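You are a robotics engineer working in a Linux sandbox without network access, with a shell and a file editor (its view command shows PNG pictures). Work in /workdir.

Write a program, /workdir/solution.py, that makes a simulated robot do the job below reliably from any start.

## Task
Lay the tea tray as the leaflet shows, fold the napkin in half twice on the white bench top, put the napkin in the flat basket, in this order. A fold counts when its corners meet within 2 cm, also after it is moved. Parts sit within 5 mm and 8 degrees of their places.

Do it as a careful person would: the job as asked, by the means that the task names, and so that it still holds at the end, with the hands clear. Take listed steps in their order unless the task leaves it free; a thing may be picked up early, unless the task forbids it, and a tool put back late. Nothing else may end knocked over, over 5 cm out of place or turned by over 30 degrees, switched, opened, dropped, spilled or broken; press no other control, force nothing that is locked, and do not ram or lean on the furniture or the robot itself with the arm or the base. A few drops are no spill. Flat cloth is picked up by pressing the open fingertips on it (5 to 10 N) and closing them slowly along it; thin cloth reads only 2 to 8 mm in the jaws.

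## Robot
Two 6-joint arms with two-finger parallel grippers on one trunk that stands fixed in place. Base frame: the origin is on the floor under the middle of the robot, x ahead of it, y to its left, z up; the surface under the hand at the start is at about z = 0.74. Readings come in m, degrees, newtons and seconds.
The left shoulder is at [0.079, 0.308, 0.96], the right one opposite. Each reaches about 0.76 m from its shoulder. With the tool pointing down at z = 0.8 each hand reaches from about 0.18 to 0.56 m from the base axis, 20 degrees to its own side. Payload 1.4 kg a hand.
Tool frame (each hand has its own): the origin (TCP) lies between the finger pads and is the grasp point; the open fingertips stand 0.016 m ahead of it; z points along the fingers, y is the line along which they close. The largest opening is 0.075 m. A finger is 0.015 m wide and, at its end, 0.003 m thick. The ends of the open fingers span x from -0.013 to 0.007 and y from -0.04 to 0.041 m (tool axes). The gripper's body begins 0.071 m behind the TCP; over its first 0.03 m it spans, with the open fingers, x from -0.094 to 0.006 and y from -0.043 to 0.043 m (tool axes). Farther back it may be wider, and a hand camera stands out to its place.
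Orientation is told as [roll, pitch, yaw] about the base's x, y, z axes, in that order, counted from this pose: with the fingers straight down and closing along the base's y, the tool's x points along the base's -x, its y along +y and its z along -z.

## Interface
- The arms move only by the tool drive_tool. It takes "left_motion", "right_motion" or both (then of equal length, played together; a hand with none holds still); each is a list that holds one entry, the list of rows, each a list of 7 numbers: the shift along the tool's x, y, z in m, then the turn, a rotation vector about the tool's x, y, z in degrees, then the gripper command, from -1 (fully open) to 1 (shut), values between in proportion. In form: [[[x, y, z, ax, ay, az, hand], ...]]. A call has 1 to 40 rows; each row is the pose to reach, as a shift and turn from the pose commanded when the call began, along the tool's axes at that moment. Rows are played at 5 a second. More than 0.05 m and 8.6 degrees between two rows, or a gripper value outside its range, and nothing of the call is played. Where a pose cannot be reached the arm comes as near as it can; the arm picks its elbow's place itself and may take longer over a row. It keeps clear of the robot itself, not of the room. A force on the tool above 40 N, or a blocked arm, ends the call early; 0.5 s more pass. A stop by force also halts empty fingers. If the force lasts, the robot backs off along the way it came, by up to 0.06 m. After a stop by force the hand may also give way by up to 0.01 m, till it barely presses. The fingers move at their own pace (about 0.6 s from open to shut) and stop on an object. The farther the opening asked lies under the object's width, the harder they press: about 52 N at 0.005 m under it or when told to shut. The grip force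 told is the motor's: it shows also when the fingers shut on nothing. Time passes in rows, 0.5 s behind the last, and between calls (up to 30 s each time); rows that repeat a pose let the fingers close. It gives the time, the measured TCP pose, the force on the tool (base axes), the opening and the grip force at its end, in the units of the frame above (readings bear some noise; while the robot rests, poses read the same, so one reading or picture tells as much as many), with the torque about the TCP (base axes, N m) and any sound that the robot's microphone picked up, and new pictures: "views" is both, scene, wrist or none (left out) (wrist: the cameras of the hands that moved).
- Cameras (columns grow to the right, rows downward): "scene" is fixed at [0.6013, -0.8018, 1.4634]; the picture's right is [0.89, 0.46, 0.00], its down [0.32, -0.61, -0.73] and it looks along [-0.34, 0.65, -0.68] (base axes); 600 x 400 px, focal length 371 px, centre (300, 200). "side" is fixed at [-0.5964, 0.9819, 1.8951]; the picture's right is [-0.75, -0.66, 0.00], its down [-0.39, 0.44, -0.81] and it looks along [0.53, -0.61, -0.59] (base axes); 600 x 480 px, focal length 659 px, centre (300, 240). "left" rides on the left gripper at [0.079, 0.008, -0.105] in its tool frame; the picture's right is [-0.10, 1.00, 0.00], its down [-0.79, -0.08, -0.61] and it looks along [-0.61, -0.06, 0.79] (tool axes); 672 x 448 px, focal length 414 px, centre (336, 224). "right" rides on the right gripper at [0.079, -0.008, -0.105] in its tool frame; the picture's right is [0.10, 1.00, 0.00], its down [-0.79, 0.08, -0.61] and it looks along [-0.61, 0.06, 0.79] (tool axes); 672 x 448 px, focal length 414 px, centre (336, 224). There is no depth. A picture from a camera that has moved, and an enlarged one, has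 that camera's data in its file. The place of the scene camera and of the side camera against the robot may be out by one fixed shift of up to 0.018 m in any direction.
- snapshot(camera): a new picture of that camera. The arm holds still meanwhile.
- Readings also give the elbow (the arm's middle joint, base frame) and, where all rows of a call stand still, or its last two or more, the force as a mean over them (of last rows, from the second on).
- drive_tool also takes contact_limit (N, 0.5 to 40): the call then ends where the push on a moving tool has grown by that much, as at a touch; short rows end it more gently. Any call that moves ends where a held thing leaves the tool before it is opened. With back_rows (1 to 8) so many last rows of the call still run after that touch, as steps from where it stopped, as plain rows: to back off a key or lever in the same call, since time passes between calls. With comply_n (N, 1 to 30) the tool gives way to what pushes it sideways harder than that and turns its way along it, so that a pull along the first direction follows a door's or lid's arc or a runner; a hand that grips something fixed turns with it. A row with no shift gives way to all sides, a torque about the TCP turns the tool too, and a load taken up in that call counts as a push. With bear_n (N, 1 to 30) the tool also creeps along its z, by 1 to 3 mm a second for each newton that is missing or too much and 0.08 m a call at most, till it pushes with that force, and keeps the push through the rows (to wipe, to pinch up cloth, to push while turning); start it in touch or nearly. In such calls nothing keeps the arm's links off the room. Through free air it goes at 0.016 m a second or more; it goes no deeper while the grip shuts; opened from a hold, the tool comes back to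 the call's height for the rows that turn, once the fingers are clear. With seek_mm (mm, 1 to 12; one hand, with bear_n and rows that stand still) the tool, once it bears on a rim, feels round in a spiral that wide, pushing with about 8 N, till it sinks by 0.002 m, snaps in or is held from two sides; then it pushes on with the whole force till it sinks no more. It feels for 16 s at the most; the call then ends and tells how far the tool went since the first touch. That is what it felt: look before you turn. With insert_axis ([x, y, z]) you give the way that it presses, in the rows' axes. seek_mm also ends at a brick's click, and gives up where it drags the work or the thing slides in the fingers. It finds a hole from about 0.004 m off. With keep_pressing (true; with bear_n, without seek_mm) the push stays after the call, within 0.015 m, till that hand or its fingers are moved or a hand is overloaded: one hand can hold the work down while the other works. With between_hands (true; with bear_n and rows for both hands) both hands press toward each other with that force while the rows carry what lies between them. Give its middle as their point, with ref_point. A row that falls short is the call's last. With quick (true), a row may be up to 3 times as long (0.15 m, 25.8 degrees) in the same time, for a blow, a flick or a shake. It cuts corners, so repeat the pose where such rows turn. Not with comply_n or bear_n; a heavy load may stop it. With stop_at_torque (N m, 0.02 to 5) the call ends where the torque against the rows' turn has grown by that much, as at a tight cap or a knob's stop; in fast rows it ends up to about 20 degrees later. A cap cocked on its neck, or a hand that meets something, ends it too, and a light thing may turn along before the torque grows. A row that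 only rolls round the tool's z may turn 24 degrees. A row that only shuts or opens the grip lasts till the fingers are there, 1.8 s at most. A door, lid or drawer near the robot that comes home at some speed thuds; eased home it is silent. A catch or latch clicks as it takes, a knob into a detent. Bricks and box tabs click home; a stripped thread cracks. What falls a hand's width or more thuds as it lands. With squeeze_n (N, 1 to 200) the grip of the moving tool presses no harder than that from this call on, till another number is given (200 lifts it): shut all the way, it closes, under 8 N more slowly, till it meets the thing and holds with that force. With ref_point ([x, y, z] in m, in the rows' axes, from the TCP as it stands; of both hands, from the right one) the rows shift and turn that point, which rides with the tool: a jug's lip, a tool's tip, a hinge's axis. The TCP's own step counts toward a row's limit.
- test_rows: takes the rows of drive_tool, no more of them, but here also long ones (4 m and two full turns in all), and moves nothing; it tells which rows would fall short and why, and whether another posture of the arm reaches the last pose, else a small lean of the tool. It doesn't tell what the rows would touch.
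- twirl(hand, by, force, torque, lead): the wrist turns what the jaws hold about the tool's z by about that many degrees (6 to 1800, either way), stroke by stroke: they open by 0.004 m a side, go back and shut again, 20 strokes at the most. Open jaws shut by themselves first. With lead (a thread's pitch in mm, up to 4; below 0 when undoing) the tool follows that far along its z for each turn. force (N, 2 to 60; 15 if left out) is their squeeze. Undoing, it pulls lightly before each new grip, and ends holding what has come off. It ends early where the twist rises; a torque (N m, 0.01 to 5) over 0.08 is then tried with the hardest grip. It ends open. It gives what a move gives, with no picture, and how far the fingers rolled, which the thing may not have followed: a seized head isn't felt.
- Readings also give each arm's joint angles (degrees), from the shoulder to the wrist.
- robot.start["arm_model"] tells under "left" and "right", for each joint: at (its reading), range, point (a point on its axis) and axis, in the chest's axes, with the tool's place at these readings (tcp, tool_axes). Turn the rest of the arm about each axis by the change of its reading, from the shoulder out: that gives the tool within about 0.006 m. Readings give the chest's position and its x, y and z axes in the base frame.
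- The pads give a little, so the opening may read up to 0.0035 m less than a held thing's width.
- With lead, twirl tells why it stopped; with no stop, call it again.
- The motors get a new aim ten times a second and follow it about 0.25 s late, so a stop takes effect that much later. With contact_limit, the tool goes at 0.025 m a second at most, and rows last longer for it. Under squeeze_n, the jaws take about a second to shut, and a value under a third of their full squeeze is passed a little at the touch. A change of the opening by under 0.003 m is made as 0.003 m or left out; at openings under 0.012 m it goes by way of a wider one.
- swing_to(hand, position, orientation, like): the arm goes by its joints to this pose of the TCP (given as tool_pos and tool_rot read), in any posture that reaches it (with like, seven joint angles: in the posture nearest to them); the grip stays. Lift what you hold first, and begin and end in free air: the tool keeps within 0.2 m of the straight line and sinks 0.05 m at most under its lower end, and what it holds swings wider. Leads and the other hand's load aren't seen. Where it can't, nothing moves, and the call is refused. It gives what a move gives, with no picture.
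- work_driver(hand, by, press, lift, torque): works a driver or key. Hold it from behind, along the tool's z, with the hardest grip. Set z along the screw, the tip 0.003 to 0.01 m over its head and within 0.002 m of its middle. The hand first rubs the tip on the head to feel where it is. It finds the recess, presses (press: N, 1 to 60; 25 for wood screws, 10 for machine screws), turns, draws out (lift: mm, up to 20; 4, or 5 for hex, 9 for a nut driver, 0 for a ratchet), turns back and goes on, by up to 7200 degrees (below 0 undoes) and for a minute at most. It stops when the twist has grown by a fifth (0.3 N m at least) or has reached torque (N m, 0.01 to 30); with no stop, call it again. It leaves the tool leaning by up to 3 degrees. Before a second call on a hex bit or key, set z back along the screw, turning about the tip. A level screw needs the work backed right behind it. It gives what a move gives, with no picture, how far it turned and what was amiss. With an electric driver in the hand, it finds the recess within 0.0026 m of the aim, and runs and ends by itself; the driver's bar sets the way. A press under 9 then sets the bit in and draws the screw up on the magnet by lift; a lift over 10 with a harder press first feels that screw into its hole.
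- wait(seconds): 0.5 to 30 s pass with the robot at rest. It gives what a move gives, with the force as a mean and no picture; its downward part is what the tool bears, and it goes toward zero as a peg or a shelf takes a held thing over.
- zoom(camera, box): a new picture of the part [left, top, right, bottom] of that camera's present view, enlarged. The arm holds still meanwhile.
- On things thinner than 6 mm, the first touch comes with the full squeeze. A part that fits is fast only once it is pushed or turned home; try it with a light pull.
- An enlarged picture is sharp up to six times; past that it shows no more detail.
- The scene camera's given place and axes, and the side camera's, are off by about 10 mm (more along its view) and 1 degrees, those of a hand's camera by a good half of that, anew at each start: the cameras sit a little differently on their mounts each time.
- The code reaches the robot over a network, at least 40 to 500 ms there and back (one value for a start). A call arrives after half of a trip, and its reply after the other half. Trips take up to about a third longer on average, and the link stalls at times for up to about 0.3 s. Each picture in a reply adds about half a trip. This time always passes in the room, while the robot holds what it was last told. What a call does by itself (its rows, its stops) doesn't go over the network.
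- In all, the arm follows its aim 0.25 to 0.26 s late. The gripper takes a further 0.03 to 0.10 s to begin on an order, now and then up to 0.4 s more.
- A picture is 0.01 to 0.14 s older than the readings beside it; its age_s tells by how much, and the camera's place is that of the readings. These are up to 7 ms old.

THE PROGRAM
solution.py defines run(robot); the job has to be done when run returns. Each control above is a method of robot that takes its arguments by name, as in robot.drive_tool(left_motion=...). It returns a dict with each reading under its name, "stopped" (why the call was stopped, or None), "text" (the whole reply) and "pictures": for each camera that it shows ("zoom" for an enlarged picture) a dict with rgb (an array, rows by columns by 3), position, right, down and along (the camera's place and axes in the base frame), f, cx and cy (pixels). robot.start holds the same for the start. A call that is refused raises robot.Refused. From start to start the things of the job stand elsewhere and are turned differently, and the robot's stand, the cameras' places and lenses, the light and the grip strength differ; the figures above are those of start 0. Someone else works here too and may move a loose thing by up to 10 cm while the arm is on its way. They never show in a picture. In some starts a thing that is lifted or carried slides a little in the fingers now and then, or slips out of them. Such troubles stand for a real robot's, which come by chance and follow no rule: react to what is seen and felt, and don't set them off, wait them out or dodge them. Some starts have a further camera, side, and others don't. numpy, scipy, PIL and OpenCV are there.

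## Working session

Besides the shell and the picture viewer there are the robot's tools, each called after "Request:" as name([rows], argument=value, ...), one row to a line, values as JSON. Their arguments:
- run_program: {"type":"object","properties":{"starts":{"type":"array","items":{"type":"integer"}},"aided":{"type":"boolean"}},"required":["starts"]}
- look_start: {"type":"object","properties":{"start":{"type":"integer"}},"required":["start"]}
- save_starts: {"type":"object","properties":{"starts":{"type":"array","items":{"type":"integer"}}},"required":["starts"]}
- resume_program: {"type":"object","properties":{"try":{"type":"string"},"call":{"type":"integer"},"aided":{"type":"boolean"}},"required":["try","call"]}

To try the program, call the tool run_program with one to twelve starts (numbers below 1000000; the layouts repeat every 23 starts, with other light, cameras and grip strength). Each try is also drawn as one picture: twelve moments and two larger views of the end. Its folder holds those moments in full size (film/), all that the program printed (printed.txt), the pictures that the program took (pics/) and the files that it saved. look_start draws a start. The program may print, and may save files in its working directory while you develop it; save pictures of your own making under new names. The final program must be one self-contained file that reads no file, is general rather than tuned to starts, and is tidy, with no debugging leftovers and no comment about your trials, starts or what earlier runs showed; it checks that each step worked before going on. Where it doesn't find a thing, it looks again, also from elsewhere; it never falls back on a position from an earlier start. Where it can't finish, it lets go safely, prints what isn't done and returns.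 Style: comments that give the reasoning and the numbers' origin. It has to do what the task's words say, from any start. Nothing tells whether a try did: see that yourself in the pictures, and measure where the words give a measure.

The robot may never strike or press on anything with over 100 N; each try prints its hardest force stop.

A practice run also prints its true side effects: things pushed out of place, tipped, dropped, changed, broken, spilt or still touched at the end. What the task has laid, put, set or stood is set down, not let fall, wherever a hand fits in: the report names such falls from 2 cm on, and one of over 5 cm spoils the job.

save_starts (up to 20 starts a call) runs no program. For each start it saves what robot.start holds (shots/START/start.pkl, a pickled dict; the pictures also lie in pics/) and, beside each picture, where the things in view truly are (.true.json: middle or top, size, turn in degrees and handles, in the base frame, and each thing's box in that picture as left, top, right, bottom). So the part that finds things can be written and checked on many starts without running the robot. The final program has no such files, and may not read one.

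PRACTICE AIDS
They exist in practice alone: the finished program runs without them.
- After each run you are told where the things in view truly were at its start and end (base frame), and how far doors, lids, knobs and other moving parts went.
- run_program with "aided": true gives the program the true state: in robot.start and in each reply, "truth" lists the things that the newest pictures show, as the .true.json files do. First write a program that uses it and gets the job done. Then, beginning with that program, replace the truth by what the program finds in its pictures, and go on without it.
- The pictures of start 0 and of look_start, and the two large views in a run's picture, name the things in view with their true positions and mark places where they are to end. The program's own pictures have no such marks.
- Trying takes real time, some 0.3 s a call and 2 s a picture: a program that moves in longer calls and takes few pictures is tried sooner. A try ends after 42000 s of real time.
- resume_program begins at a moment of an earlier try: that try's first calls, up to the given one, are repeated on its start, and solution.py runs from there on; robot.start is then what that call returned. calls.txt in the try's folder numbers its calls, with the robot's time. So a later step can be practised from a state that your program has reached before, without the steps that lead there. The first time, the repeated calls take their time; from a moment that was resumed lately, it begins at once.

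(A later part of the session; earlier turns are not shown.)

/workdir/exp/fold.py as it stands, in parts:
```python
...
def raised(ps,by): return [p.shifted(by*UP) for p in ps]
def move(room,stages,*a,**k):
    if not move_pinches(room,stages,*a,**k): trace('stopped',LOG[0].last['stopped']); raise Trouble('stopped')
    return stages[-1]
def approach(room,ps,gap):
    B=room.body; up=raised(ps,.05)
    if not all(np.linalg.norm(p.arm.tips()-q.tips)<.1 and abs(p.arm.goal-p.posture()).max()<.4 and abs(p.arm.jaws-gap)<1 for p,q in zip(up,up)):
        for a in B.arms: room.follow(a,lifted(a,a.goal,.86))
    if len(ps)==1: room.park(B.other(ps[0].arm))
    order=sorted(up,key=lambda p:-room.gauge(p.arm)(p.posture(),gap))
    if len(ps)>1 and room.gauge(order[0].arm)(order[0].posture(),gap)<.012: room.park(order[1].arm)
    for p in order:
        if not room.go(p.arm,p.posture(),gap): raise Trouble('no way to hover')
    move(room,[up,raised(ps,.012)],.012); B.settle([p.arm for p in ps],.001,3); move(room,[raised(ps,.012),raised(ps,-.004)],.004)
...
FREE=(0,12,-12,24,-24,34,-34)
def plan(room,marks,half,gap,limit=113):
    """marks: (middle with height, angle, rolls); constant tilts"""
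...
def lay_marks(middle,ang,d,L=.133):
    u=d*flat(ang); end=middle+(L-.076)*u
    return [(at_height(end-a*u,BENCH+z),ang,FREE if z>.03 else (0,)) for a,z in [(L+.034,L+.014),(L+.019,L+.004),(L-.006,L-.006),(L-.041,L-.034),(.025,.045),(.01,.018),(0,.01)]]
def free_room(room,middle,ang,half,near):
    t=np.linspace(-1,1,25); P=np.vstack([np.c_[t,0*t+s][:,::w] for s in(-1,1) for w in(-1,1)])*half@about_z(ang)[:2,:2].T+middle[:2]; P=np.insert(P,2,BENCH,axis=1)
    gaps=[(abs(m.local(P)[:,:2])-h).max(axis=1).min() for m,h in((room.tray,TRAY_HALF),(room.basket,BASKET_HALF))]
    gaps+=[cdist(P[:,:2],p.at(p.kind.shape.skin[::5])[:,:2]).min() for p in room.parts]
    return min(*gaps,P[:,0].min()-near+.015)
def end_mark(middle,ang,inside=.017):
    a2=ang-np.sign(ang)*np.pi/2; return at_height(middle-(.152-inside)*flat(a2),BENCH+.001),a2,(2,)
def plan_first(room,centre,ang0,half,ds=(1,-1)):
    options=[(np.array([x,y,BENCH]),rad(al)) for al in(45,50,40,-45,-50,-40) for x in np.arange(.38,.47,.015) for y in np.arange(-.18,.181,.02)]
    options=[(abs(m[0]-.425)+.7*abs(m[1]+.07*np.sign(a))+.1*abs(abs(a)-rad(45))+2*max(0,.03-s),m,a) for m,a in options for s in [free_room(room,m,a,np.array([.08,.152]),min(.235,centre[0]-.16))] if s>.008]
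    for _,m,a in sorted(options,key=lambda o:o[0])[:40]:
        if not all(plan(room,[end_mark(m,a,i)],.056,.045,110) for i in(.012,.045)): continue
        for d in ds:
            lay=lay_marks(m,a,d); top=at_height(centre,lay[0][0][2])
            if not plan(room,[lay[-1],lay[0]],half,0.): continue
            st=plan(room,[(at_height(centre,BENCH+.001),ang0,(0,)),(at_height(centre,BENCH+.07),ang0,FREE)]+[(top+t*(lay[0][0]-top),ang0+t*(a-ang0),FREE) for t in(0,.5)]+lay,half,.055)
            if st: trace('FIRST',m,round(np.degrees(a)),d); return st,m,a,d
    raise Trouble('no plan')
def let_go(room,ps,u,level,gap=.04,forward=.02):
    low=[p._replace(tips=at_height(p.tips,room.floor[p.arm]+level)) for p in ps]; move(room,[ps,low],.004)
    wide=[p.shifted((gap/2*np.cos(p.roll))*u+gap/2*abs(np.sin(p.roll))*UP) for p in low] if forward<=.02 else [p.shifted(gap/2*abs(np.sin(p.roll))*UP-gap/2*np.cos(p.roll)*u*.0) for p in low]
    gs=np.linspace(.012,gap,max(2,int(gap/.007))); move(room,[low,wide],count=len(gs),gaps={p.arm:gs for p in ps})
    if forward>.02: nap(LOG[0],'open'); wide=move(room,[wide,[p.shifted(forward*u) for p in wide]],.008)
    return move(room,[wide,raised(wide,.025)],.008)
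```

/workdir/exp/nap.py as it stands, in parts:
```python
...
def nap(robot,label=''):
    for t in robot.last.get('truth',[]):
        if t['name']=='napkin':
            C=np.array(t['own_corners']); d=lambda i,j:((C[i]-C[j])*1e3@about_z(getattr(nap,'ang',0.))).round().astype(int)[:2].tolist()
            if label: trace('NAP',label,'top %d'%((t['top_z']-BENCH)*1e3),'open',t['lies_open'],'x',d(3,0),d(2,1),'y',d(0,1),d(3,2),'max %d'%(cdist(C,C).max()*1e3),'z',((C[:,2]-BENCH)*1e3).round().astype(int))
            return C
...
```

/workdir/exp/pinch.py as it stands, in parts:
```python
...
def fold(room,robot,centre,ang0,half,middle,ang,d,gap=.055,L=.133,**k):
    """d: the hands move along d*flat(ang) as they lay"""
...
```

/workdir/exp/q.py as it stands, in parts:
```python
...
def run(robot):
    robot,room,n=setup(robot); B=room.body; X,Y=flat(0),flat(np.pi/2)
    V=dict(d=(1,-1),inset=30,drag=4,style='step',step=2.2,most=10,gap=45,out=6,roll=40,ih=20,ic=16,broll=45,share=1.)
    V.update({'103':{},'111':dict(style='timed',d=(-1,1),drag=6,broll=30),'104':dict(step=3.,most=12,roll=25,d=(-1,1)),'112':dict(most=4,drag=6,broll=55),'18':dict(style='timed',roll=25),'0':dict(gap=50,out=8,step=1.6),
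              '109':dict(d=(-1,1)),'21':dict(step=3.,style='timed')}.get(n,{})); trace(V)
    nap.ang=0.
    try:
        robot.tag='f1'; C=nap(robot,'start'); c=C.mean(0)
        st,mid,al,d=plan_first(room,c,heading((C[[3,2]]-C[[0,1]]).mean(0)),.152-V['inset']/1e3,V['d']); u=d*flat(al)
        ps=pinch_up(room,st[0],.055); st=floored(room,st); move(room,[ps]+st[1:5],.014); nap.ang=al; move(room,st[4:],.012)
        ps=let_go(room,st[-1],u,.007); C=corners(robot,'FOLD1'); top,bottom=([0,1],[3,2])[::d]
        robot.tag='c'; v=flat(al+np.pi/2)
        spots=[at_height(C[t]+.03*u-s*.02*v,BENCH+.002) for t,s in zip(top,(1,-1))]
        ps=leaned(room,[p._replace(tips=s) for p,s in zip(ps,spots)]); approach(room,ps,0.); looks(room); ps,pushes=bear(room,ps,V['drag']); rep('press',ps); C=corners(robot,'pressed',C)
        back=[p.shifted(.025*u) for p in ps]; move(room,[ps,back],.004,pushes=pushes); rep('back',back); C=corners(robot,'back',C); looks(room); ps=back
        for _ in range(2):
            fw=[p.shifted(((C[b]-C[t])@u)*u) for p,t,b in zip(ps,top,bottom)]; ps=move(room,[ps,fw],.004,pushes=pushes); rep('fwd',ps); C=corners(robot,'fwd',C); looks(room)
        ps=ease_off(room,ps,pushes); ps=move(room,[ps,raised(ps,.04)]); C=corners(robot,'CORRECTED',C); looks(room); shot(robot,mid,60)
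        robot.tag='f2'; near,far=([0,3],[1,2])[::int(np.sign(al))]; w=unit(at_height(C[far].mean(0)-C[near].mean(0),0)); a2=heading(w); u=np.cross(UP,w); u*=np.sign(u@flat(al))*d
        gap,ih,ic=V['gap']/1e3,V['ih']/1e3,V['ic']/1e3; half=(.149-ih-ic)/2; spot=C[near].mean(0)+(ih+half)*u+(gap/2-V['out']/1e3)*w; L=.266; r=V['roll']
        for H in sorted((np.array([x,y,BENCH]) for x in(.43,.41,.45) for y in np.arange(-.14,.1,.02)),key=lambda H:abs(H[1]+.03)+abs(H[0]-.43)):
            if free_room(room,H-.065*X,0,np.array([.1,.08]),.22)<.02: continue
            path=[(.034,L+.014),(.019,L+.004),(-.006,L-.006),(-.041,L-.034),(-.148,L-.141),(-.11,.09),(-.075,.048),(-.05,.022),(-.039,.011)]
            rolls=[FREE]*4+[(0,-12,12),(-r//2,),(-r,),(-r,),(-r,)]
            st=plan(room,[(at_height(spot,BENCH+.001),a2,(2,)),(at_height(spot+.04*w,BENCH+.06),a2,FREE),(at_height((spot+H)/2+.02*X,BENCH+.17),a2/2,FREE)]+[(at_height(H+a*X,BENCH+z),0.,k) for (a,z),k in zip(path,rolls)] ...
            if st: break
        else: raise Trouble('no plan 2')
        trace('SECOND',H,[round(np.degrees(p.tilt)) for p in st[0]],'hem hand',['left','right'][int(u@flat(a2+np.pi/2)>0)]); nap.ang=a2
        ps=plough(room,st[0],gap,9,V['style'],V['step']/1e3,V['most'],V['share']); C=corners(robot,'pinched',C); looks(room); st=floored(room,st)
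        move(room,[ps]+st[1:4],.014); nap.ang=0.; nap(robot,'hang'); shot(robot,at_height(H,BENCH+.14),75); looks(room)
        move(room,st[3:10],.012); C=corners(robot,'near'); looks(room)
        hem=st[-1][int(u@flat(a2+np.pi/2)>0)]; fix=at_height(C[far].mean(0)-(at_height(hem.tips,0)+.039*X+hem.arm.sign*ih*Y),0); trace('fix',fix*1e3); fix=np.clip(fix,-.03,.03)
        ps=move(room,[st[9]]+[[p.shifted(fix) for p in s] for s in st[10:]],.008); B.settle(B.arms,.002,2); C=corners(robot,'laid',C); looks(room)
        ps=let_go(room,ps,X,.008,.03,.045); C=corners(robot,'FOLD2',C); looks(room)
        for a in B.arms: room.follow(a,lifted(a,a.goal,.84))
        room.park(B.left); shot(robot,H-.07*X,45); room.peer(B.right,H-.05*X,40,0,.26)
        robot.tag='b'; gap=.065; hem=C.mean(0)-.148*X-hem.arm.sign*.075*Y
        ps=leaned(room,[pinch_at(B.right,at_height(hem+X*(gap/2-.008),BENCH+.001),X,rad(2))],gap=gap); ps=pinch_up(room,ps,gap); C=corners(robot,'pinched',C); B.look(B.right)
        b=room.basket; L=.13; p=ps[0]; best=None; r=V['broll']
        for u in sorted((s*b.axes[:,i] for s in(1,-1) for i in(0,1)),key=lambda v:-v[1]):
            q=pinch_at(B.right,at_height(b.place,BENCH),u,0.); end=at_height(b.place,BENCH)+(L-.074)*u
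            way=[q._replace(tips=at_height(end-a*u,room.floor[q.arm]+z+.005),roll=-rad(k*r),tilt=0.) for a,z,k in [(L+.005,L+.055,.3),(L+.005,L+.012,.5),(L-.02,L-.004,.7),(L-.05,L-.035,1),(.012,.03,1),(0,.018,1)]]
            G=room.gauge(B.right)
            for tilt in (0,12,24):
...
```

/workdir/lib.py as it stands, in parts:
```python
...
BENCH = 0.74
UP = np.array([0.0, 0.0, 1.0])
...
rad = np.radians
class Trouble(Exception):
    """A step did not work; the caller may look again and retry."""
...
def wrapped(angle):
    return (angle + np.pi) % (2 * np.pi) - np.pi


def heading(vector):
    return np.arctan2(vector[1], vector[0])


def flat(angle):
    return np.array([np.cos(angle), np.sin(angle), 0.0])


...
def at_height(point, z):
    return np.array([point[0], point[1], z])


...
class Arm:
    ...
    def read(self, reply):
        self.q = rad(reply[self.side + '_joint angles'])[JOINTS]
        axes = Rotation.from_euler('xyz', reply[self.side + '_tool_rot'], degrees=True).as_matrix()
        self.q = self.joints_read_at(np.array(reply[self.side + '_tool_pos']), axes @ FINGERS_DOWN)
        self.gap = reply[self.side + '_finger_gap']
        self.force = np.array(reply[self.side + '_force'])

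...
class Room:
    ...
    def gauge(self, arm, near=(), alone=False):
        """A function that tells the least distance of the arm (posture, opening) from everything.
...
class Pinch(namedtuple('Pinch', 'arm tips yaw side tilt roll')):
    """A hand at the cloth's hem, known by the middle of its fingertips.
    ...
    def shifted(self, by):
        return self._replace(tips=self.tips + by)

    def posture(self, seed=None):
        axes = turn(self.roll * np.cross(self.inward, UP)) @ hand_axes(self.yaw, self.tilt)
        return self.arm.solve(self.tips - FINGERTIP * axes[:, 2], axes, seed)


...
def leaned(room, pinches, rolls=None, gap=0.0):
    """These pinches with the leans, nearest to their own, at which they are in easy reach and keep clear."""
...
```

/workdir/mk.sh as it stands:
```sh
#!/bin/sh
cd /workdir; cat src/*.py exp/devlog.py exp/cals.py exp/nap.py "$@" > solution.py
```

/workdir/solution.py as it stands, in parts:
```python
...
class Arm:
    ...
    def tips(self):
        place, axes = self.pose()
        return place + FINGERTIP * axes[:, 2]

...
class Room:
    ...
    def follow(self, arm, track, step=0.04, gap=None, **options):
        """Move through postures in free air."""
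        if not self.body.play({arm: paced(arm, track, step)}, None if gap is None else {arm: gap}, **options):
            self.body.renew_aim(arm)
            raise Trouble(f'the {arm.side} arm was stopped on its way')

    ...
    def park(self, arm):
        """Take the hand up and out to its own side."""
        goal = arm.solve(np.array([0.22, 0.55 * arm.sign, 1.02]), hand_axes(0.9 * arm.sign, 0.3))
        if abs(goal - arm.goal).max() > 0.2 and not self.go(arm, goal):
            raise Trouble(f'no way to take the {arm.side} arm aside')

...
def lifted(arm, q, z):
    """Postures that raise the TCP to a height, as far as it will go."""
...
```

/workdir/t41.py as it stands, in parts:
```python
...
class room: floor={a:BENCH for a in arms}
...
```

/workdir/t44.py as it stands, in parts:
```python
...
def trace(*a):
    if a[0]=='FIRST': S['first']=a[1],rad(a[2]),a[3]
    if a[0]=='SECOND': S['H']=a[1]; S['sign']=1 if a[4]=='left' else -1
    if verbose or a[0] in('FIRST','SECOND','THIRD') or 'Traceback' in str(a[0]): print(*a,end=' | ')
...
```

```bash
cd /workdir && python3 - <<'E'
s=open('exp/fold.py').read()
a=s.index("    options=[(np.array([x,y,BENCH]),rad(al))"); b=s.index("    raise Trouble('no plan')")
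s=s[:a]+"""    options=[(np.array([x,y,BENCH]),rad(al)*s) for al in(40,45,50,60,70) for s in(1,-1) for x in np.arange(.39,.46,.015) for y in centre[1]+np.arange(-.08,.081,.02)]
    options=[(abs(m[0]-.415)+.4*abs(m[1]+.1*np.sign(a))+.1*abs(abs(a)-rad(45+150*abs(centre[1])))+2*max(0,.03-s),m,a) for m,a in options for s in [free_room(room,m,a,np.array([.08,.152]),min(.235,centre[0]-.16))] if s>.008]
    for k,(_,m,a) in enumerate(sorted(options,key=lambda o:o[0])[:80]):
        if not all(plan(room,[end_mark(m,a,i)],.056,.045,110) for i in(.012,.045)): continue
        for d in ds:
            lay=lay_marks(m,a,d); top=at_height(centre,lay[0][0][2]); off=(lay[-1][0]+.022*d*flat(a),a,(0,)); first=(at_height(centre,BENCH+.001),ang0,(0,))
            if not plan(room,[first,off,lay[0]],half,.055): continue
            st=plan(room,[first,(at_height(centre,BENCH+.07),ang0,FREE)]+[(top+t*(lay[0][0]-top),ang0+t*(a-ang0),FREE) for t in(0,.5)]+lay+[off],half,.055)
            if st: trace('FIRST',m,round(np.degrees(a)),d,k,[p.side for p in st[0]]); return st[:-1],m,a,d
"""+s[b:]
s+='''
def fingertip(room,arm,spot,u,reach=.03):
    G=room.gauge(arm,alone=True); home=heading(u)-arm.sign*np.pi/2*np.sign(u[0])
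    for swing,tilt in sorted(product(range(-90,91,15),range(0,41,8)),key=lambda o:abs(o[0])+2*o[1]):
        p=Pinch(arm,spot,wrapped(home+rad(swing)),1,rad(tilt),0.); qs=[p.shifted(s).posture() for s in(reach*u,-reach*u,.06*UP)]
        if all(q is not None and q[2]>rad(44) and abs(q[5])<rad(110) and G(q,0.)>.003 for q in qs): return p
    raise Trouble('no fingertip')
'''
open('exp/fold.py','w').write(s)
s=open('exp/q.py').read()
s=s.replace("ps=leaned(room,[p._replace(tips=s) for p,s in zip(ps,spots)]); approach","ps=[fingertip(room,a,s,u) for a,s in zip(B.arms,spots)]; approach")
s=s.replace("for x in(.43,.41,.45) for y in np.arange(-.14,.1,.02)),key=lambda H:abs(H[1]+.03)+abs(H[0]-.43))","for x in(.43,.415,.4) for y in np.arange(-.16,.12,.02)),key=lambda H:abs(H[1]+.02)+abs(H[0]-.43))")
s=s.replace("(-.05,.022),(-.039,.011)]","(-.05,.022),(-.039,.011),(.012,.02)]").replace("(-r,),(-r,),(-r,)]","(-r,),(-r,),(-r,),(-r,-r+10,-r+20)]").replace("for s in st[10:]],.008)","for s in st[10:-1]],.008)")
s=s.replace("ps=let_go(room,ps,X,.008,.03,.045); C=","""low=[p._replace(tips=at_height(p.tips,room.floor[p.arm]+.008)) for p in ps]; wide=[p.shifted(.015*(abs(np.sin(p.roll))*UP-np.cos(p.roll)*X)) for p in low]
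        move(room,[ps,low],.004); move(room,[low,wide],count=4,gaps={a:np.linspace(.012,.03,4) for a in B.arms}); nap(robot,'open')
        off=[p.shifted(fix) for p in st[-1]]; move(room,[wide,off,raised(off,.03)],.008); C=""")
open('exp/q.py','w').write(s)
E
./mk.sh exp/fold.py exp/q.py && timeout 560 python3 t44.py 103,111,104,112,18,0,109,21,100,102,106,107,108,101 2>&1 | cut -c1-260
```

```text
103 FIRST [ 0.42    -0.05775  0.74   ] 45 1 0 [1, -1] | SECOND [ 0.43 -0.02  0.74] [32, 24] hem hand right | THIRD [-0.00615996  0.99998103  0.        ] False |  rows 662 arms apart 0.015
   4s
111 FIRST [ 0.42    -0.10075  0.74   ] 60 -1 0 [1, 1] | SECOND [ 0.43 -0.02  0.74] [32, 32] hem hand left | THIRD [-0.09743517  0.99524187  0.        ] False |  rows 662 arms apart 0.026
   5s
104 FIRST [ 0.42  -0.089  0.74 ] 60 -1 0 [1, 1] | SECOND [ 0.43 -0.02  0.74] [24, 32] hem hand left | THIRD [-0.10396181  0.99458129  0.        ] False |  rows 682 arms apart 0.02
   5s
112 FIRST [ 0.42   -0.1405  0.74  ] 70 1 0 [1, 1] | SECOND [ 0.415 -0.1    0.74 ] [40, 24] hem hand right | CLASH -0.003 ['run:2082', 'plough:1977', 'approach:1947', 'follow:1163']
THIRD [0.00704994 0.99997515 0.        ] False |  rows 693 arms apart -0.003
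   5s
18 FIRST [ 0.42  -0.136  0.74 ] 70 1 0 [1, 1] | CLASH -0.0 ['run:2067', 'approach:1947', 'follow:1163']
SECOND [ 0.43 -0.08  0.74] [24, 32] hem hand right | CLASH -0.011 ['run:2082', 'plough:1977', 'approach:1947', 'follow:1163']
THIRD [0.12923751 0.99161367 0.        ] False |  rows 675 arms apart -0.011
   5s
0 FIRST [ 0.42    -0.10775  0.74   ] 70 1 0 [1, 1] | CLASH -0.011 ['run:2067', 'approach:1947', 'follow:1163']
SECOND [ 0.4  -0.08  0.74] [32, 24] hem hand right | CLASH -0.019 ['run:2082', 'plough:1977', 'approach:1947', 'follow:1163']
THIRD [0.01260967 0.9999205  0.        ] False |  rows 684 arms apart -0.019
   8s
109 FIRST [ 0.405 -0.125  0.74 ] 70 -1 0 [1, 1] | CLASH -0.01 ['run:2067', 'approach:1947', 'follow:1163']
SECOND [ 0.43 -0.08  0.74] [40, 40] hem hand left | THIRD [0.01681921 0.99985855 0.        ] False |  rows 681 arms apart -0.01
   5s
21 FIRST [ 0.42  -0.063  0.74 ] 60 -1 0 [1, 1] | SECOND [ 0.43 -0.02  0.74] [40, 32] hem hand left | THIRD [0.03431326 0.99941113 0.        ] False |  rows 664 arms apart 0.01
   6s
100 FIRST [ 0.405   -0.01775  0.74   ] 45 -1 1 [1, -1] | SECOND [0.4  0.02 0.74] [24, 32] hem hand left | THIRD [0.0342433  0.99941353 0.        ] False | GAVE UP b the right arm does not reach that far
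 rows 554 arms apart 0.018
   7s
102 FIRST [0.42    0.02225 0.74   ] 50 -1 3 [1, -1] | SECOND [ 0.415 -0.02   0.74 ] [24, 32] hem hand left | THIRD [-0.06572259  0.99783793  0.        ] False |  rows 668 arms apart 0.016
   6s
106 FIRST [ 0.405  -0.0255  0.74  ] -50 -1 2 [1, -1] | SECOND [ 0.43 -0.02  0.74] [32, 24] hem hand right | THIRD [-0.14184004  0.98988959  0.        ] False |  rows 670 arms apart 0.01
   6s
107 FIRST [0.42    0.04675 0.74   ] -60 -1 0 [-1, -1] | CLASH -0.007 ['run:2067', 'approach:1947', 'follow:1163']
SECOND [ 4.30000000e-01 -8.32667268e-17  7.40000000e-01] [40, 24] hem hand right | THIRD [-0.1021515   0.99476885  0.        ] False |  rows 660 arms apart -0.01
   6s
108 FIRST [ 0.405   -0.06775  0.74   ] 50 -1 0 [1, 1] | SECOND [ 0.43 -0.02  0.74] [32, 32] hem hand left | THIRD [0.01266966 0.99991974 0.        ] False |  rows 676 arms apart 0.016
   5s
101 FIRST [ 0.42    -0.20775  0.74   ] 60 1 0 [1, 1] | SECOND [ 0.43 -0.08  0.74] [40, 40] hem hand right | THIRD [0.02746655 0.99962272 0.        ] False |  rows 682 arms apart 0.013
   5s
```

```bash
cd /workdir && sed -n 1947p solution.py && python3 - <<'E'
s=open('exp/fold.py').read()
a=s.index("    if not all(np.linalg.norm(p.arm.tips()-q.tips)"); b=s.index("    if len(ps)==1: room.park")
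s=s[:a]+s[b:]
s=s.replace("room.gauge(order[0].arm)(order[0].posture(),gap)<.012","room.gauge(order[0].arm)(order[0].posture(),gap)<.015")
open('exp/fold.py','w').write(s)
s=open('exp/q.py').read()
s=s.replace("""        for a in B.arms: room.follow(a,lifted(a,a.goal,.84))
        room.park(B.left)""","        room.park(B.left)")
s=s.replace("""V.update({'103':{},""","""V.update({'108':dict(gap=50,out=8,most=7,roll=30),'103':{},""")
open('exp/q.py','w').write(s)
E
./mk.sh exp/fold.py exp/q.py && timeout 560 python3 t44.py 103,111,104,112,18,0,109,21,107,108 2>&1 | cut -c1-260
```

```text
        for a in B.arms: room.follow(a,lifted(a,a.goal,.86))
103 FIRST [ 0.42    -0.05775  0.74   ] 45 1 0 [1, -1] | SECOND [ 0.43 -0.02  0.74] [32, 24] hem hand right | THIRD [-0.00615996  0.99998103  0.        ] False |  rows 610 arms apart 0.015
   4s
111 FIRST [ 0.42    -0.10075  0.74   ] 60 -1 0 [1, 1] | SECOND [ 0.43 -0.02  0.74] [32, 32] hem hand left | THIRD [-0.09743517  0.99524187  0.        ] False |  rows 610 arms apart 0.031
   5s
104 FIRST [ 0.42  -0.089  0.74 ] 60 -1 0 [1, 1] | SECOND [ 0.43 -0.02  0.74] [24, 32] hem hand left | THIRD [-0.10396181  0.99458129  0.        ] False |  rows 629 arms apart 0.02
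   5s
112 FIRST [ 0.42   -0.1405  0.74  ] 70 1 0 [1, 1] | SECOND [ 0.415 -0.1    0.74 ] [40, 24] hem hand right | THIRD [0.00704994 0.99997515 0.        ] False |  rows 639 arms apart 0.02
   5s
18 FIRST [ 0.42  -0.136  0.74 ] 70 1 0 [1, 1] | SECOND [ 0.43 -0.08  0.74] [24, 32] hem hand right | THIRD [0.12923751 0.99161367 0.        ] False |  rows 622 arms apart 0.02
   4s
0 FIRST [ 0.42    -0.10775  0.74   ] 70 1 0 [1, 1] | SECOND [ 0.4  -0.08  0.74] [32, 24] hem hand right | THIRD [0.01260967 0.9999205  0.        ] False |  rows 630 arms apart 0.011
   6s
109 FIRST [ 0.405 -0.125  0.74 ] 70 -1 0 [1, 1] | SECOND [ 0.43 -0.08  0.74] [40, 40] hem hand left | THIRD [0.01681921 0.99985855 0.        ] False |  rows 629 arms apart 0.036
   5s
21 FIRST [ 0.42  -0.063  0.74 ] 60 -1 0 [1, 1] | SECOND [ 0.43 -0.02  0.74] [40, 32] hem hand left | THIRD [0.03431326 0.99941113 0.        ] False |  rows 611 arms apart 0.01
   6s
107 FIRST [0.42    0.04675 0.74   ] -60 -1 0 [-1, -1] | SECOND [ 4.30000000e-01 -8.32667268e-17  7.40000000e-01] [40, 24] hem hand right | THIRD [-0.1021515   0.99476885  0.        ] False |  rows 607 arms apart 0.013
   6s
108 FIRST [ 0.405   -0.06775  0.74   ] 50 -1 0 [1, 1] | SECOND [ 0.43 -0.02  0.74] [24, 32] hem hand left | THIRD [0.01266966 0.99991974 0.        ] False |  rows 625 arms apart 0.016
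   5s
```

Request:
run_program(starts=[103,111,104,112,18,0,21,108], aided=true)

```text
start 103: the program ran to its end; ended at 105 s after 58 calls; force stops 0; side effects: tea napkin is still touched; picture: runs/027_start103/film.png
truly, at the start (base frame, m): tea tray middle [0.373, 0.486, 0.748], turned 86.0 degrees; clay teapot middle [0.55, 0.246, 0.773], turned -9.0 degrees; tea tin middle [0.592, 0.383, 0.774], turned -148.0 degrees; small cup middle [0.625, 0.484, 0.768], turned -12.0 degrees; small cup middle [0.697, -0.273, 0.768], turned 96.0 degrees; small cup middle [0.554, -0.358, 0.768], turned 58.0 degrees; tea strainer middle [0.546, -0.449, 0.758], turned 82.0 degrees; teapot lid middle [0.456, -0.282, 0.753], turned -28.0 degrees; napkin middle [0.384, -0.001, 0.74], its own corners [[0.229, 0.158, 0.742], [0.226, -0.145, 0.741], [0.53, -0.153, 0.741], [0.532, 0.149, 0.741]], 100% lying open; white bench top top [0.528, 0.0, 0.74], turned -90.0 degrees; napkin basket top [0.283, -0.289, 0.744], turned -91.0 degrees; flat basket middle [0.283, -0.289, 0.754], turned -91.0 degrees
truly, at the end (base frame, m): tea tray middle [0.373, 0.486, 0.748], turned 86.0 degrees; clay teapot middle [0.55, 0.246, 0.773], turned -9.0 degrees; tea tin middle [0.592, 0.383, 0.774], turned -148.0 degrees; small cup middle [0.625, 0.484, 0.768], turned -12.0 degrees; small cup middle [0.697, -0.273, 0.768], turned 96.0 degrees; small cup middle [0.554, -0.358, 0.768], turned 58.0 degrees; tea strainer middle [0.546, -0.449, 0.758], turned 82.0 degrees; teapot lid middle [0.456, -0.282, 0.753], turned -28.0 degrees; napkin middle [0.451, -0.032, 0.743], its own corners [[0.322, 0.002, 0.743], [0.493, -0.185, 0.744], [0.505, -0.181, 0.741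], [0.333, 0.011, 0.742]], 48% lying open; white bench top top [0.528, 0.0, 0.74], turned -90.0 degrees; napkin basket top [0.283, -0.289, 0.744], turned -91.0 degrees; flat basket middle [0.283, -0.289, 0.754], turned -91.0 degrees; leaflet middle [0.745, 0.088, 0.873], turned -92.0 degrees
GAVE UP f2 stopped

start 111: the program ran to its end; ended at 97 s after 56 calls; force stops 0; side effects: tea napkin is still touched; picture: runs/027_start111/film.png
truly, at the start (base frame, m): tea tray middle [0.363, 0.283, 0.748], turned -90.0 degrees; clay teapot middle [0.565, 0.188, 0.773], turned 3.0 degrees; tea tin middle [0.764, 0.268, 0.774], turned -118.0 degrees; small cup middle [0.487, 0.484, 0.768], turned 100.0 degrees; small cup middle [0.535, -0.304, 0.768], turned -117.0 degrees; small cup middle [0.53, -0.396, 0.768], turned -152.0 degrees; tea strainer middle [0.714, -0.318, 0.758], turned -98.0 degrees; teapot lid middle [0.741, -0.41, 0.753], turned -84.0 degrees; napkin middle [0.45, -0.064, 0.74], its own corners [[0.304, 0.103, 0.742], [0.284, -0.198, 0.741], [0.587, -0.225, 0.741], [0.607, 0.077, 0.741]], 100% lying open; white bench top top [0.578, -0.05, 0.74], turned -90.0 degrees; napkin basket top [0.342, -0.336, 0.744], turned -84.0 degrees; flat basket middle [0.342, -0.336, 0.754], turned -84.0 degrees
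truly, at the end (base frame, m): tea tray middle [0.363, 0.283, 0.748], turned -90.0 degrees; clay teapot middle [0.565, 0.188, 0.773], turned 3.0 degrees; tea tin middle [0.764, 0.268, 0.774], turned -118.0 degrees; small cup middle [0.487, 0.484, 0.768], turned 100.0 degrees; small cup middle [0.535, -0.306, 0.768], turned -116.0 degrees; small cup middle [0.53, -0.396, 0.768], turned -152.0 degrees; tea strainer middle [0.714, -0.318, 0.758], turned -98.0 degrees; teapot lid middle [0.741, -0.41, 0.753], turned -84.0 degrees; napkin middle [0.413, -0.102, 0.743], its own corners [[0.348, 0.012, 0.741], [0.57, -0.107, 0.741], [0.574, -0.107, 0.742], [0.347, 0.011, 0.742]], 50% lying open; white bench top top [0.578, -0.05, 0.74], turned -90.0 degrees; napkin basket top [0.342, -0.336, 0.744], turned -84.0 degrees; flat basket middle [0.342, -0.336, 0.754], turned -84.0 degrees; leaflet middle [0.762, -0.048, 0.873], turned -92.0 degrees
GAVE UP f2 stopped

start 104: the program ran to its end; ended at 88 s after 52 calls; force stops 0; side effects: tea napkin is still touched; picture: runs/027_start104/film.png
truly, at the start (base frame, m): tea tray middle [0.365, 0.238, 0.748], turned -81.0 degrees; clay teapot middle [0.57, 0.172, 0.773], turned 180.0 degrees; tea tin middle [0.597, 0.432, 0.774], turned -125.0 degrees; small cup middle [0.55, 0.331, 0.768], turned -114.0 degrees; small cup middle [0.576, -0.349, 0.768], turned -113.0 degrees; small cup middle [0.656, -0.444, 0.768], turned 93.0 degrees; tea strainer middle [0.517, -0.475, 0.758], turned -150.0 degrees; teapot lid middle [0.565, -0.259, 0.753], turned 2.0 degrees; napkin middle [0.369, -0.112, 0.74], its own corners [[0.206, 0.038, 0.742], [0.219, -0.264, 0.741], [0.523, -0.256, 0.741],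 [0.509, 0.046, 0.741]], 100% lying open; white bench top top [0.528, -0.1, 0.74], turned -90.0 degrees; napkin basket top [0.294, -0.393, 0.744], turned -85.0 degrees; flat basket middle [0.294, -0.393, 0.754], turned -85.0 degrees
truly, at the end (base frame, m): tea tray middle [0.365, 0.238, 0.748], turned -81.0 degrees; clay teapot middle [0.57, 0.172, 0.773], turned 180.0 degrees; tea tin middle [0.597, 0.432, 0.774], turned -125.0 degrees; small cup middle [0.55, 0.331, 0.768], turned -114.0 degrees; small cup middle [0.576, -0.349, 0.768], turned -113.0 degrees; small cup middle [0.656, -0.444, 0.768], turned 93.0 degrees; tea strainer middle [0.517, -0.475, 0.758], turned -150.0 degrees; teapot lid middle [0.565, -0.259, 0.753], turned 2.0 degrees; napkin middle [0.41, -0.084, 0.743], its own corners [[0.33, 0.03, 0.74], [0.568, -0.102, 0.741], [0.568, -0.071, 0.741], [0.329, 0.028, 0.741]], 52% lying open; white bench top top [0.528, -0.1, 0.74], turned -90.0 degrees; napkin basket top [0.294, -0.393, 0.744], turned -85.0 degrees; flat basket middle [0.294, -0.393, 0.754], turned -85.0 degrees
GAVE UP f2 stopped

start 112: the program ran to its end; ended at 25 s after 14 calls; force stops 0; side effects: tea napkin is still touched; picture: runs/027_start112/film.png
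truly, at the start (base frame, m): tea tray middle [0.319, 0.146, 0.748], turned -95.0 degrees; clay teapot middle [0.534, 0.163, 0.773], turned 176.0 degrees; tea tin middle [0.436, 0.324, 0.774], turned -13.0 degrees; small cup middle [0.615, 0.332, 0.768], turned -129.0 degrees; small cup middle [0.578, -0.316, 0.768], turned 22.0 degrees; small cup middle [0.478, -0.533, 0.768], turned 161.0 degrees; tea strainer middle [0.479, -0.415, 0.758], turned -75.0 degrees; teapot lid middle [0.579, -0.586, 0.753], turned -72.0 degrees; napkin middle [0.457, -0.143, 0.74], its own corners [[0.295, 0.008, 0.742], [0.306, -0.293, 0.741], [0.608, -0.289, 0.741], [0.599, 0.012, 0.741]], 100% lying open; white bench top top [0.528, -0.15, 0.74], turned -90.0 degrees; napkin basket top [0.32, -0.442, 0.744], turned -91.0 degrees; flat basket middle [0.32, -0.442, 0.754], turned -91.0 degrees
truly, at the end (base frame, m): tea tray middle [0.319, 0.146, 0.748], turned -95.0 degrees; clay teapot middle [0.534, 0.163, 0.773], turned 176.0 degrees; tea tin middle [0.436, 0.324, 0.774], turned -13.0 degrees; small cup middle [0.615, 0.332, 0.768], turned -129.0 degrees; small cup middle [0.578, -0.316, 0.768], turned 22.0 degrees; small cup middle [0.478, -0.533, 0.768], turned 161.0 degrees; tea strainer middle [0.479, -0.415, 0.758], turned -75.0 degrees; teapot lid middle [0.579, -0.586, 0.753], turned -72.0 degrees; napkin middle [0.452, -0.139, 0.743], its own corners [[0.319, 0.018, 0.742], [0.328, -0.285, 0.741], [0.573, -0.289, 0.741], [0.575, 0.011, 0.741]], 88% lying open; white bench top top [0.528, -0.15, 0.74], turned -90.0 degrees; napkin basket top [0.32, -0.442, 0.744], turned -91.0 degrees; flat basket middle [0.32, -0.442, 0.754], turned -91.0 degrees; leaflet middle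 [0.739, -0.093, 0.873], turned -89.0 degrees
GAVE UP f1 stopped

start 18: the program ran to its end; ended at 65 s after 44 calls; force stops 0; side effects: none; picture: runs/027_start18/film.png
truly, at the start (base frame, m): tea tray middle [0.351, 0.151, 0.748], turned -85.0 degrees; clay teapot middle [0.588, 0.19, 0.773], turned -22.0 degrees; tea tin middle [0.364, 0.338, 0.774], turned 1.0 degrees; small cup middle [0.659, 0.342, 0.768], turned -49.0 degrees; small cup middle [0.577, -0.377, 0.768], turned -33.0 degrees; small cup middle [0.677, -0.415, 0.768], turned 177.0 degrees; tea strainer middle [0.572, -0.48, 0.758], turned 71.0 degrees; teapot lid middle [0.723, -0.571, 0.753], turned -3.0 degrees; napkin middle [0.416, -0.159, 0.74], its own corners [[0.255, -0.007, 0.742], [0.264, -0.309, 0.741], [0.568, -0.305, 0.741], [0.558, -0.003, 0.741]], 100% lying open; white bench top top [0.578, -0.15, 0.74], turned -90.0 degrees; napkin basket top [0.38, -0.426, 0.744], turned -98.0 degrees; flat basket middle [0.38, -0.426, 0.754], turned -98.0 degrees
truly, at the end (base frame, m): tea tray middle [0.351, 0.151, 0.748], turned -85.0 degrees; clay teapot middle [0.588, 0.19, 0.773], turned -22.0 degrees; tea tin middle [0.364, 0.338, 0.774], turned 1.0 degrees; small cup middle [0.659, 0.342, 0.768], turned -49.0 degrees; small cup middle [0.577, -0.377, 0.768], turned -33.0 degrees; small cup middle [0.677, -0.415, 0.768], turned 177.0 degrees; tea strainer middle [0.572, -0.48, 0.758], turned 71.0 degrees; teapot lid middle [0.723, -0.571, 0.753], turned -3.0 degrees; napkin middle [0.431, -0.103, 0.741], its own corners [[0.259, -0.107, 0.743], [0.536, -0.23, 0.742], [0.54, -0.227, 0.741], [0.265, -0.1, 0.741]], 54% lying open; white bench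 top top [0.578, -0.15, 0.74], turned -90.0 degrees; napkin basket top [0.38, -0.426, 0.744], turned -98.0 degrees; leaflet middle [0.817, -0.15, 0.873], turned -90.0 degrees; flat basket middle [0.38, -0.426, 0.754], turned -98.0 degrees
GAVE UP f2 no plan 2

start 0: the program ran to its end; ended at 181 s after 98 calls; force stops 0; side effects: none; picture: runs/027_start0/film.png
truly, at the start (base frame, m): tea tray middle [0.309, 0.223, 0.748], turned -93.0 degrees; clay teapot middle [0.52, 0.067, 0.773], turned 4.0 degrees; tea tin middle [0.429, 0.404, 0.774], turned 87.0 degrees; small cup middle [0.576, 0.263, 0.768], turned -158.0 degrees; small cup middle [0.442, -0.382, 0.768], turned 43.0 degrees; small cup middle [0.611, -0.466, 0.768], turned 127.0 degrees; tea strainer middle [0.559, -0.351, 0.758], turned 93.0 degrees; teapot lid middle [0.441, -0.494, 0.753], turned -67.0 degrees; napkin middle [0.384, -0.151, 0.74], its own corners [[0.229, 0.008, 0.742], [0.226, -0.295, 0.741], [0.53, -0.303, 0.741], [0.532, -0.001, 0.741]], 100% lying open; white bench top top [0.528, -0.15, 0.74], turned -90.0 degrees; napkin basket top [0.283, -0.45, 0.744], turned -91.0 degrees; flat basket middle [0.283, -0.45, 0.754], turned -91.0 degrees; leaflet middle [0.743, -0.137, 0.873], turned -89.0 degrees
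truly, at the end (base frame, m): tea tray middle [0.309, 0.223, 0.748], turned -93.0 degrees; clay teapot middle [0.52, 0.067, 0.773], turned 4.0 degrees; tea tin middle [0.429, 0.404, 0.774], turned 87.0 degrees; small cup middle [0.576, 0.263, 0.768], turned -158.0 degrees; small cup middle [0.442, -0.382, 0.768], turned 43.0 degrees; small cup middle [0.611, -0.466, 0.768], turned 127.0 degrees; tea strainer middle [0.559, -0.351, 0.758], turned 93.0 degrees; teapot lid middle [0.441, -0.494, 0.753], turned -67.0 degrees; napkin middle [0.296, -0.468, 0.763], its own corners [[0.223, -0.51, 0.745], [0.376, -0.443, 0.777], [0.37, -0.404, 0.768], [0.255, -0.513, 0.758]], 22% lying open; white bench top top [0.528, -0.15, 0.74], turned -90.0 degrees; napkin basket top [0.283, -0.45, 0.744], turned -91.0 degrees; flat basket middle [0.283, -0.45, 0.754], turned -91.0 degrees

start 21: the program ran to its end; ended at 87 s after 57 calls; force stops 0; side effects: tea napkin is still touched; picture: runs/027_start21/film.png
truly, at the start (base frame, m): tea tray middle [0.368, 0.238, 0.748], turned -90.0 degrees; clay teapot middle [0.573, 0.18, 0.773], turned 1.0 degrees; tea tin middle [0.377, 0.45, 0.774], turned -75.0 degrees; small cup middle [0.547, 0.374, 0.768], turned 33.0 degrees; small cup middle [0.628, -0.204, 0.768], turned -59.0 degrees; small cup middle [0.593, -0.466, 0.768], turned -101.0 degrees; tea strainer middle [0.585, -0.317, 0.758], turned -25.0 degrees; teapot lid middle [0.368, -0.515, 0.753], turned -49.0 degrees; napkin middle [0.415, -0.046, 0.74], its own corners [[0.26, 0.112, 0.742], [0.257, -0.19, 0.741], [0.561, -0.198, 0.741], [0.563, 0.104, 0.741]], 100% lying open; white bench top top [0.578, -0.05, 0.74], turned -90.0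 degrees; napkin basket top [0.366, -0.32, 0.744], turned -92.0 degrees; flat basket middle [0.366, -0.32, 0.754], turned -92.0 degrees; leaflet middle [0.754, 0.064, 0.873], turned -90.0 degrees
truly, at the end (base frame, m): tea tray middle [0.368, 0.238, 0.748], turned -90.0 degrees; clay teapot middle [0.573, 0.18, 0.773], turned 1.0 degrees; tea tin middle [0.377, 0.45, 0.774], turned -75.0 degrees; small cup middle [0.547, 0.374, 0.768], turned 33.0 degrees; small cup middle [0.628, -0.204, 0.768], turned -59.0 degrees; small cup middle [0.593, -0.466, 0.768], turned -101.0 degrees; tea strainer middle [0.585, -0.317, 0.758], turned -25.0 degrees; teapot lid middle [0.368, -0.515, 0.753], turned -49.0 degrees; napkin middle [0.43, -0.058, 0.744], its own corners [[0.347, 0.061, 0.746], [0.588, -0.083, 0.741], [0.586, -0.03, 0.741], [0.361, 0.045, 0.748]], 53% lying open; white bench top top [0.578, -0.05, 0.74], turned -90.0 degrees; napkin basket top [0.366, -0.32, 0.744], turned -92.0 degrees; flat basket middle [0.366, -0.32, 0.754], turned -92.0 degrees; leaflet middle [0.754, 0.064, 0.873], turned -90.0 degrees
GAVE UP f2 the left arm does not reach that far

start 108: the program ran to its end; ended at 81 s after 48 calls; force stops 0; side effects: none; picture: runs/027_start108/film.png
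truly, at the start (base frame, m): tea tray middle [0.301, 0.243, 0.748], turned -93.0 degrees; clay teapot middle [0.504, 0.232, 0.773], turned -14.0 degrees; tea tin middle [0.486, 0.484, 0.774], turned 78.0 degrees; small cup middle [0.471, 0.403, 0.768], turned 0.0 degrees; small cup middle [0.513, -0.262, 0.768], turned -95.0 degrees; small cup middle [0.579, -0.177, 0.768], turned 157.0 degrees; tea strainer middle [0.474, -0.385, 0.758], turned -111.0 degrees; teapot lid middle [0.582, -0.354, 0.753], turned 156.0 degrees; napkin middle [0.384, -0.051, 0.74], its own corners [[0.229, 0.108, 0.742], [0.226, -0.195, 0.741], [0.53, -0.203, 0.741], [0.532, 0.099, 0.741]], 100% lying open; white bench top top [0.528, -0.05, 0.74], turned -90.0 degrees; napkin basket top [0.287, -0.361, 0.744], turned -91.0 degrees; flat basket middle [0.287, -0.361, 0.754], turned -91.0 degrees
truly, at the end (base frame, m): tea tray middle [0.301, 0.243, 0.748], turned -93.0 degrees; clay teapot middle [0.504, 0.232, 0.773], turned -14.0 degrees; tea tin middle [0.486, 0.484, 0.774], turned 78.0 degrees; small cup middle [0.471, 0.403, 0.768], turned 0.0 degrees; small cup middle [0.512, -0.264, 0.768], turned -93.0 degrees; small cup middle [0.579, -0.177, 0.768], turned 157.0 degrees; tea strainer middle [0.474, -0.385, 0.758], turned -111.0 degrees; teapot lid middle [0.582, -0.354, 0.753], turned 156.0 degrees; napkin middle [0.394, -0.087, 0.742], its own corners [[0.315, 0.066, 0.741], [0.55, -0.125, 0.741], [0.557, -0.127, 0.742], [0.321, 0.062, 0.741]], 54% lying open; white bench top top [0.528, -0.05, 0.74], turned -90.0 degrees; napkin basket top [0.287, -0.361, 0.744], turned -91.0 degrees; flat basket middle [0.287, -0.361, 0.754], turned -91.0 degrees; leaflet middle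 [0.767, -0.05, 0.873], turned -90.0 degrees
GAVE UP f2 stopped
```

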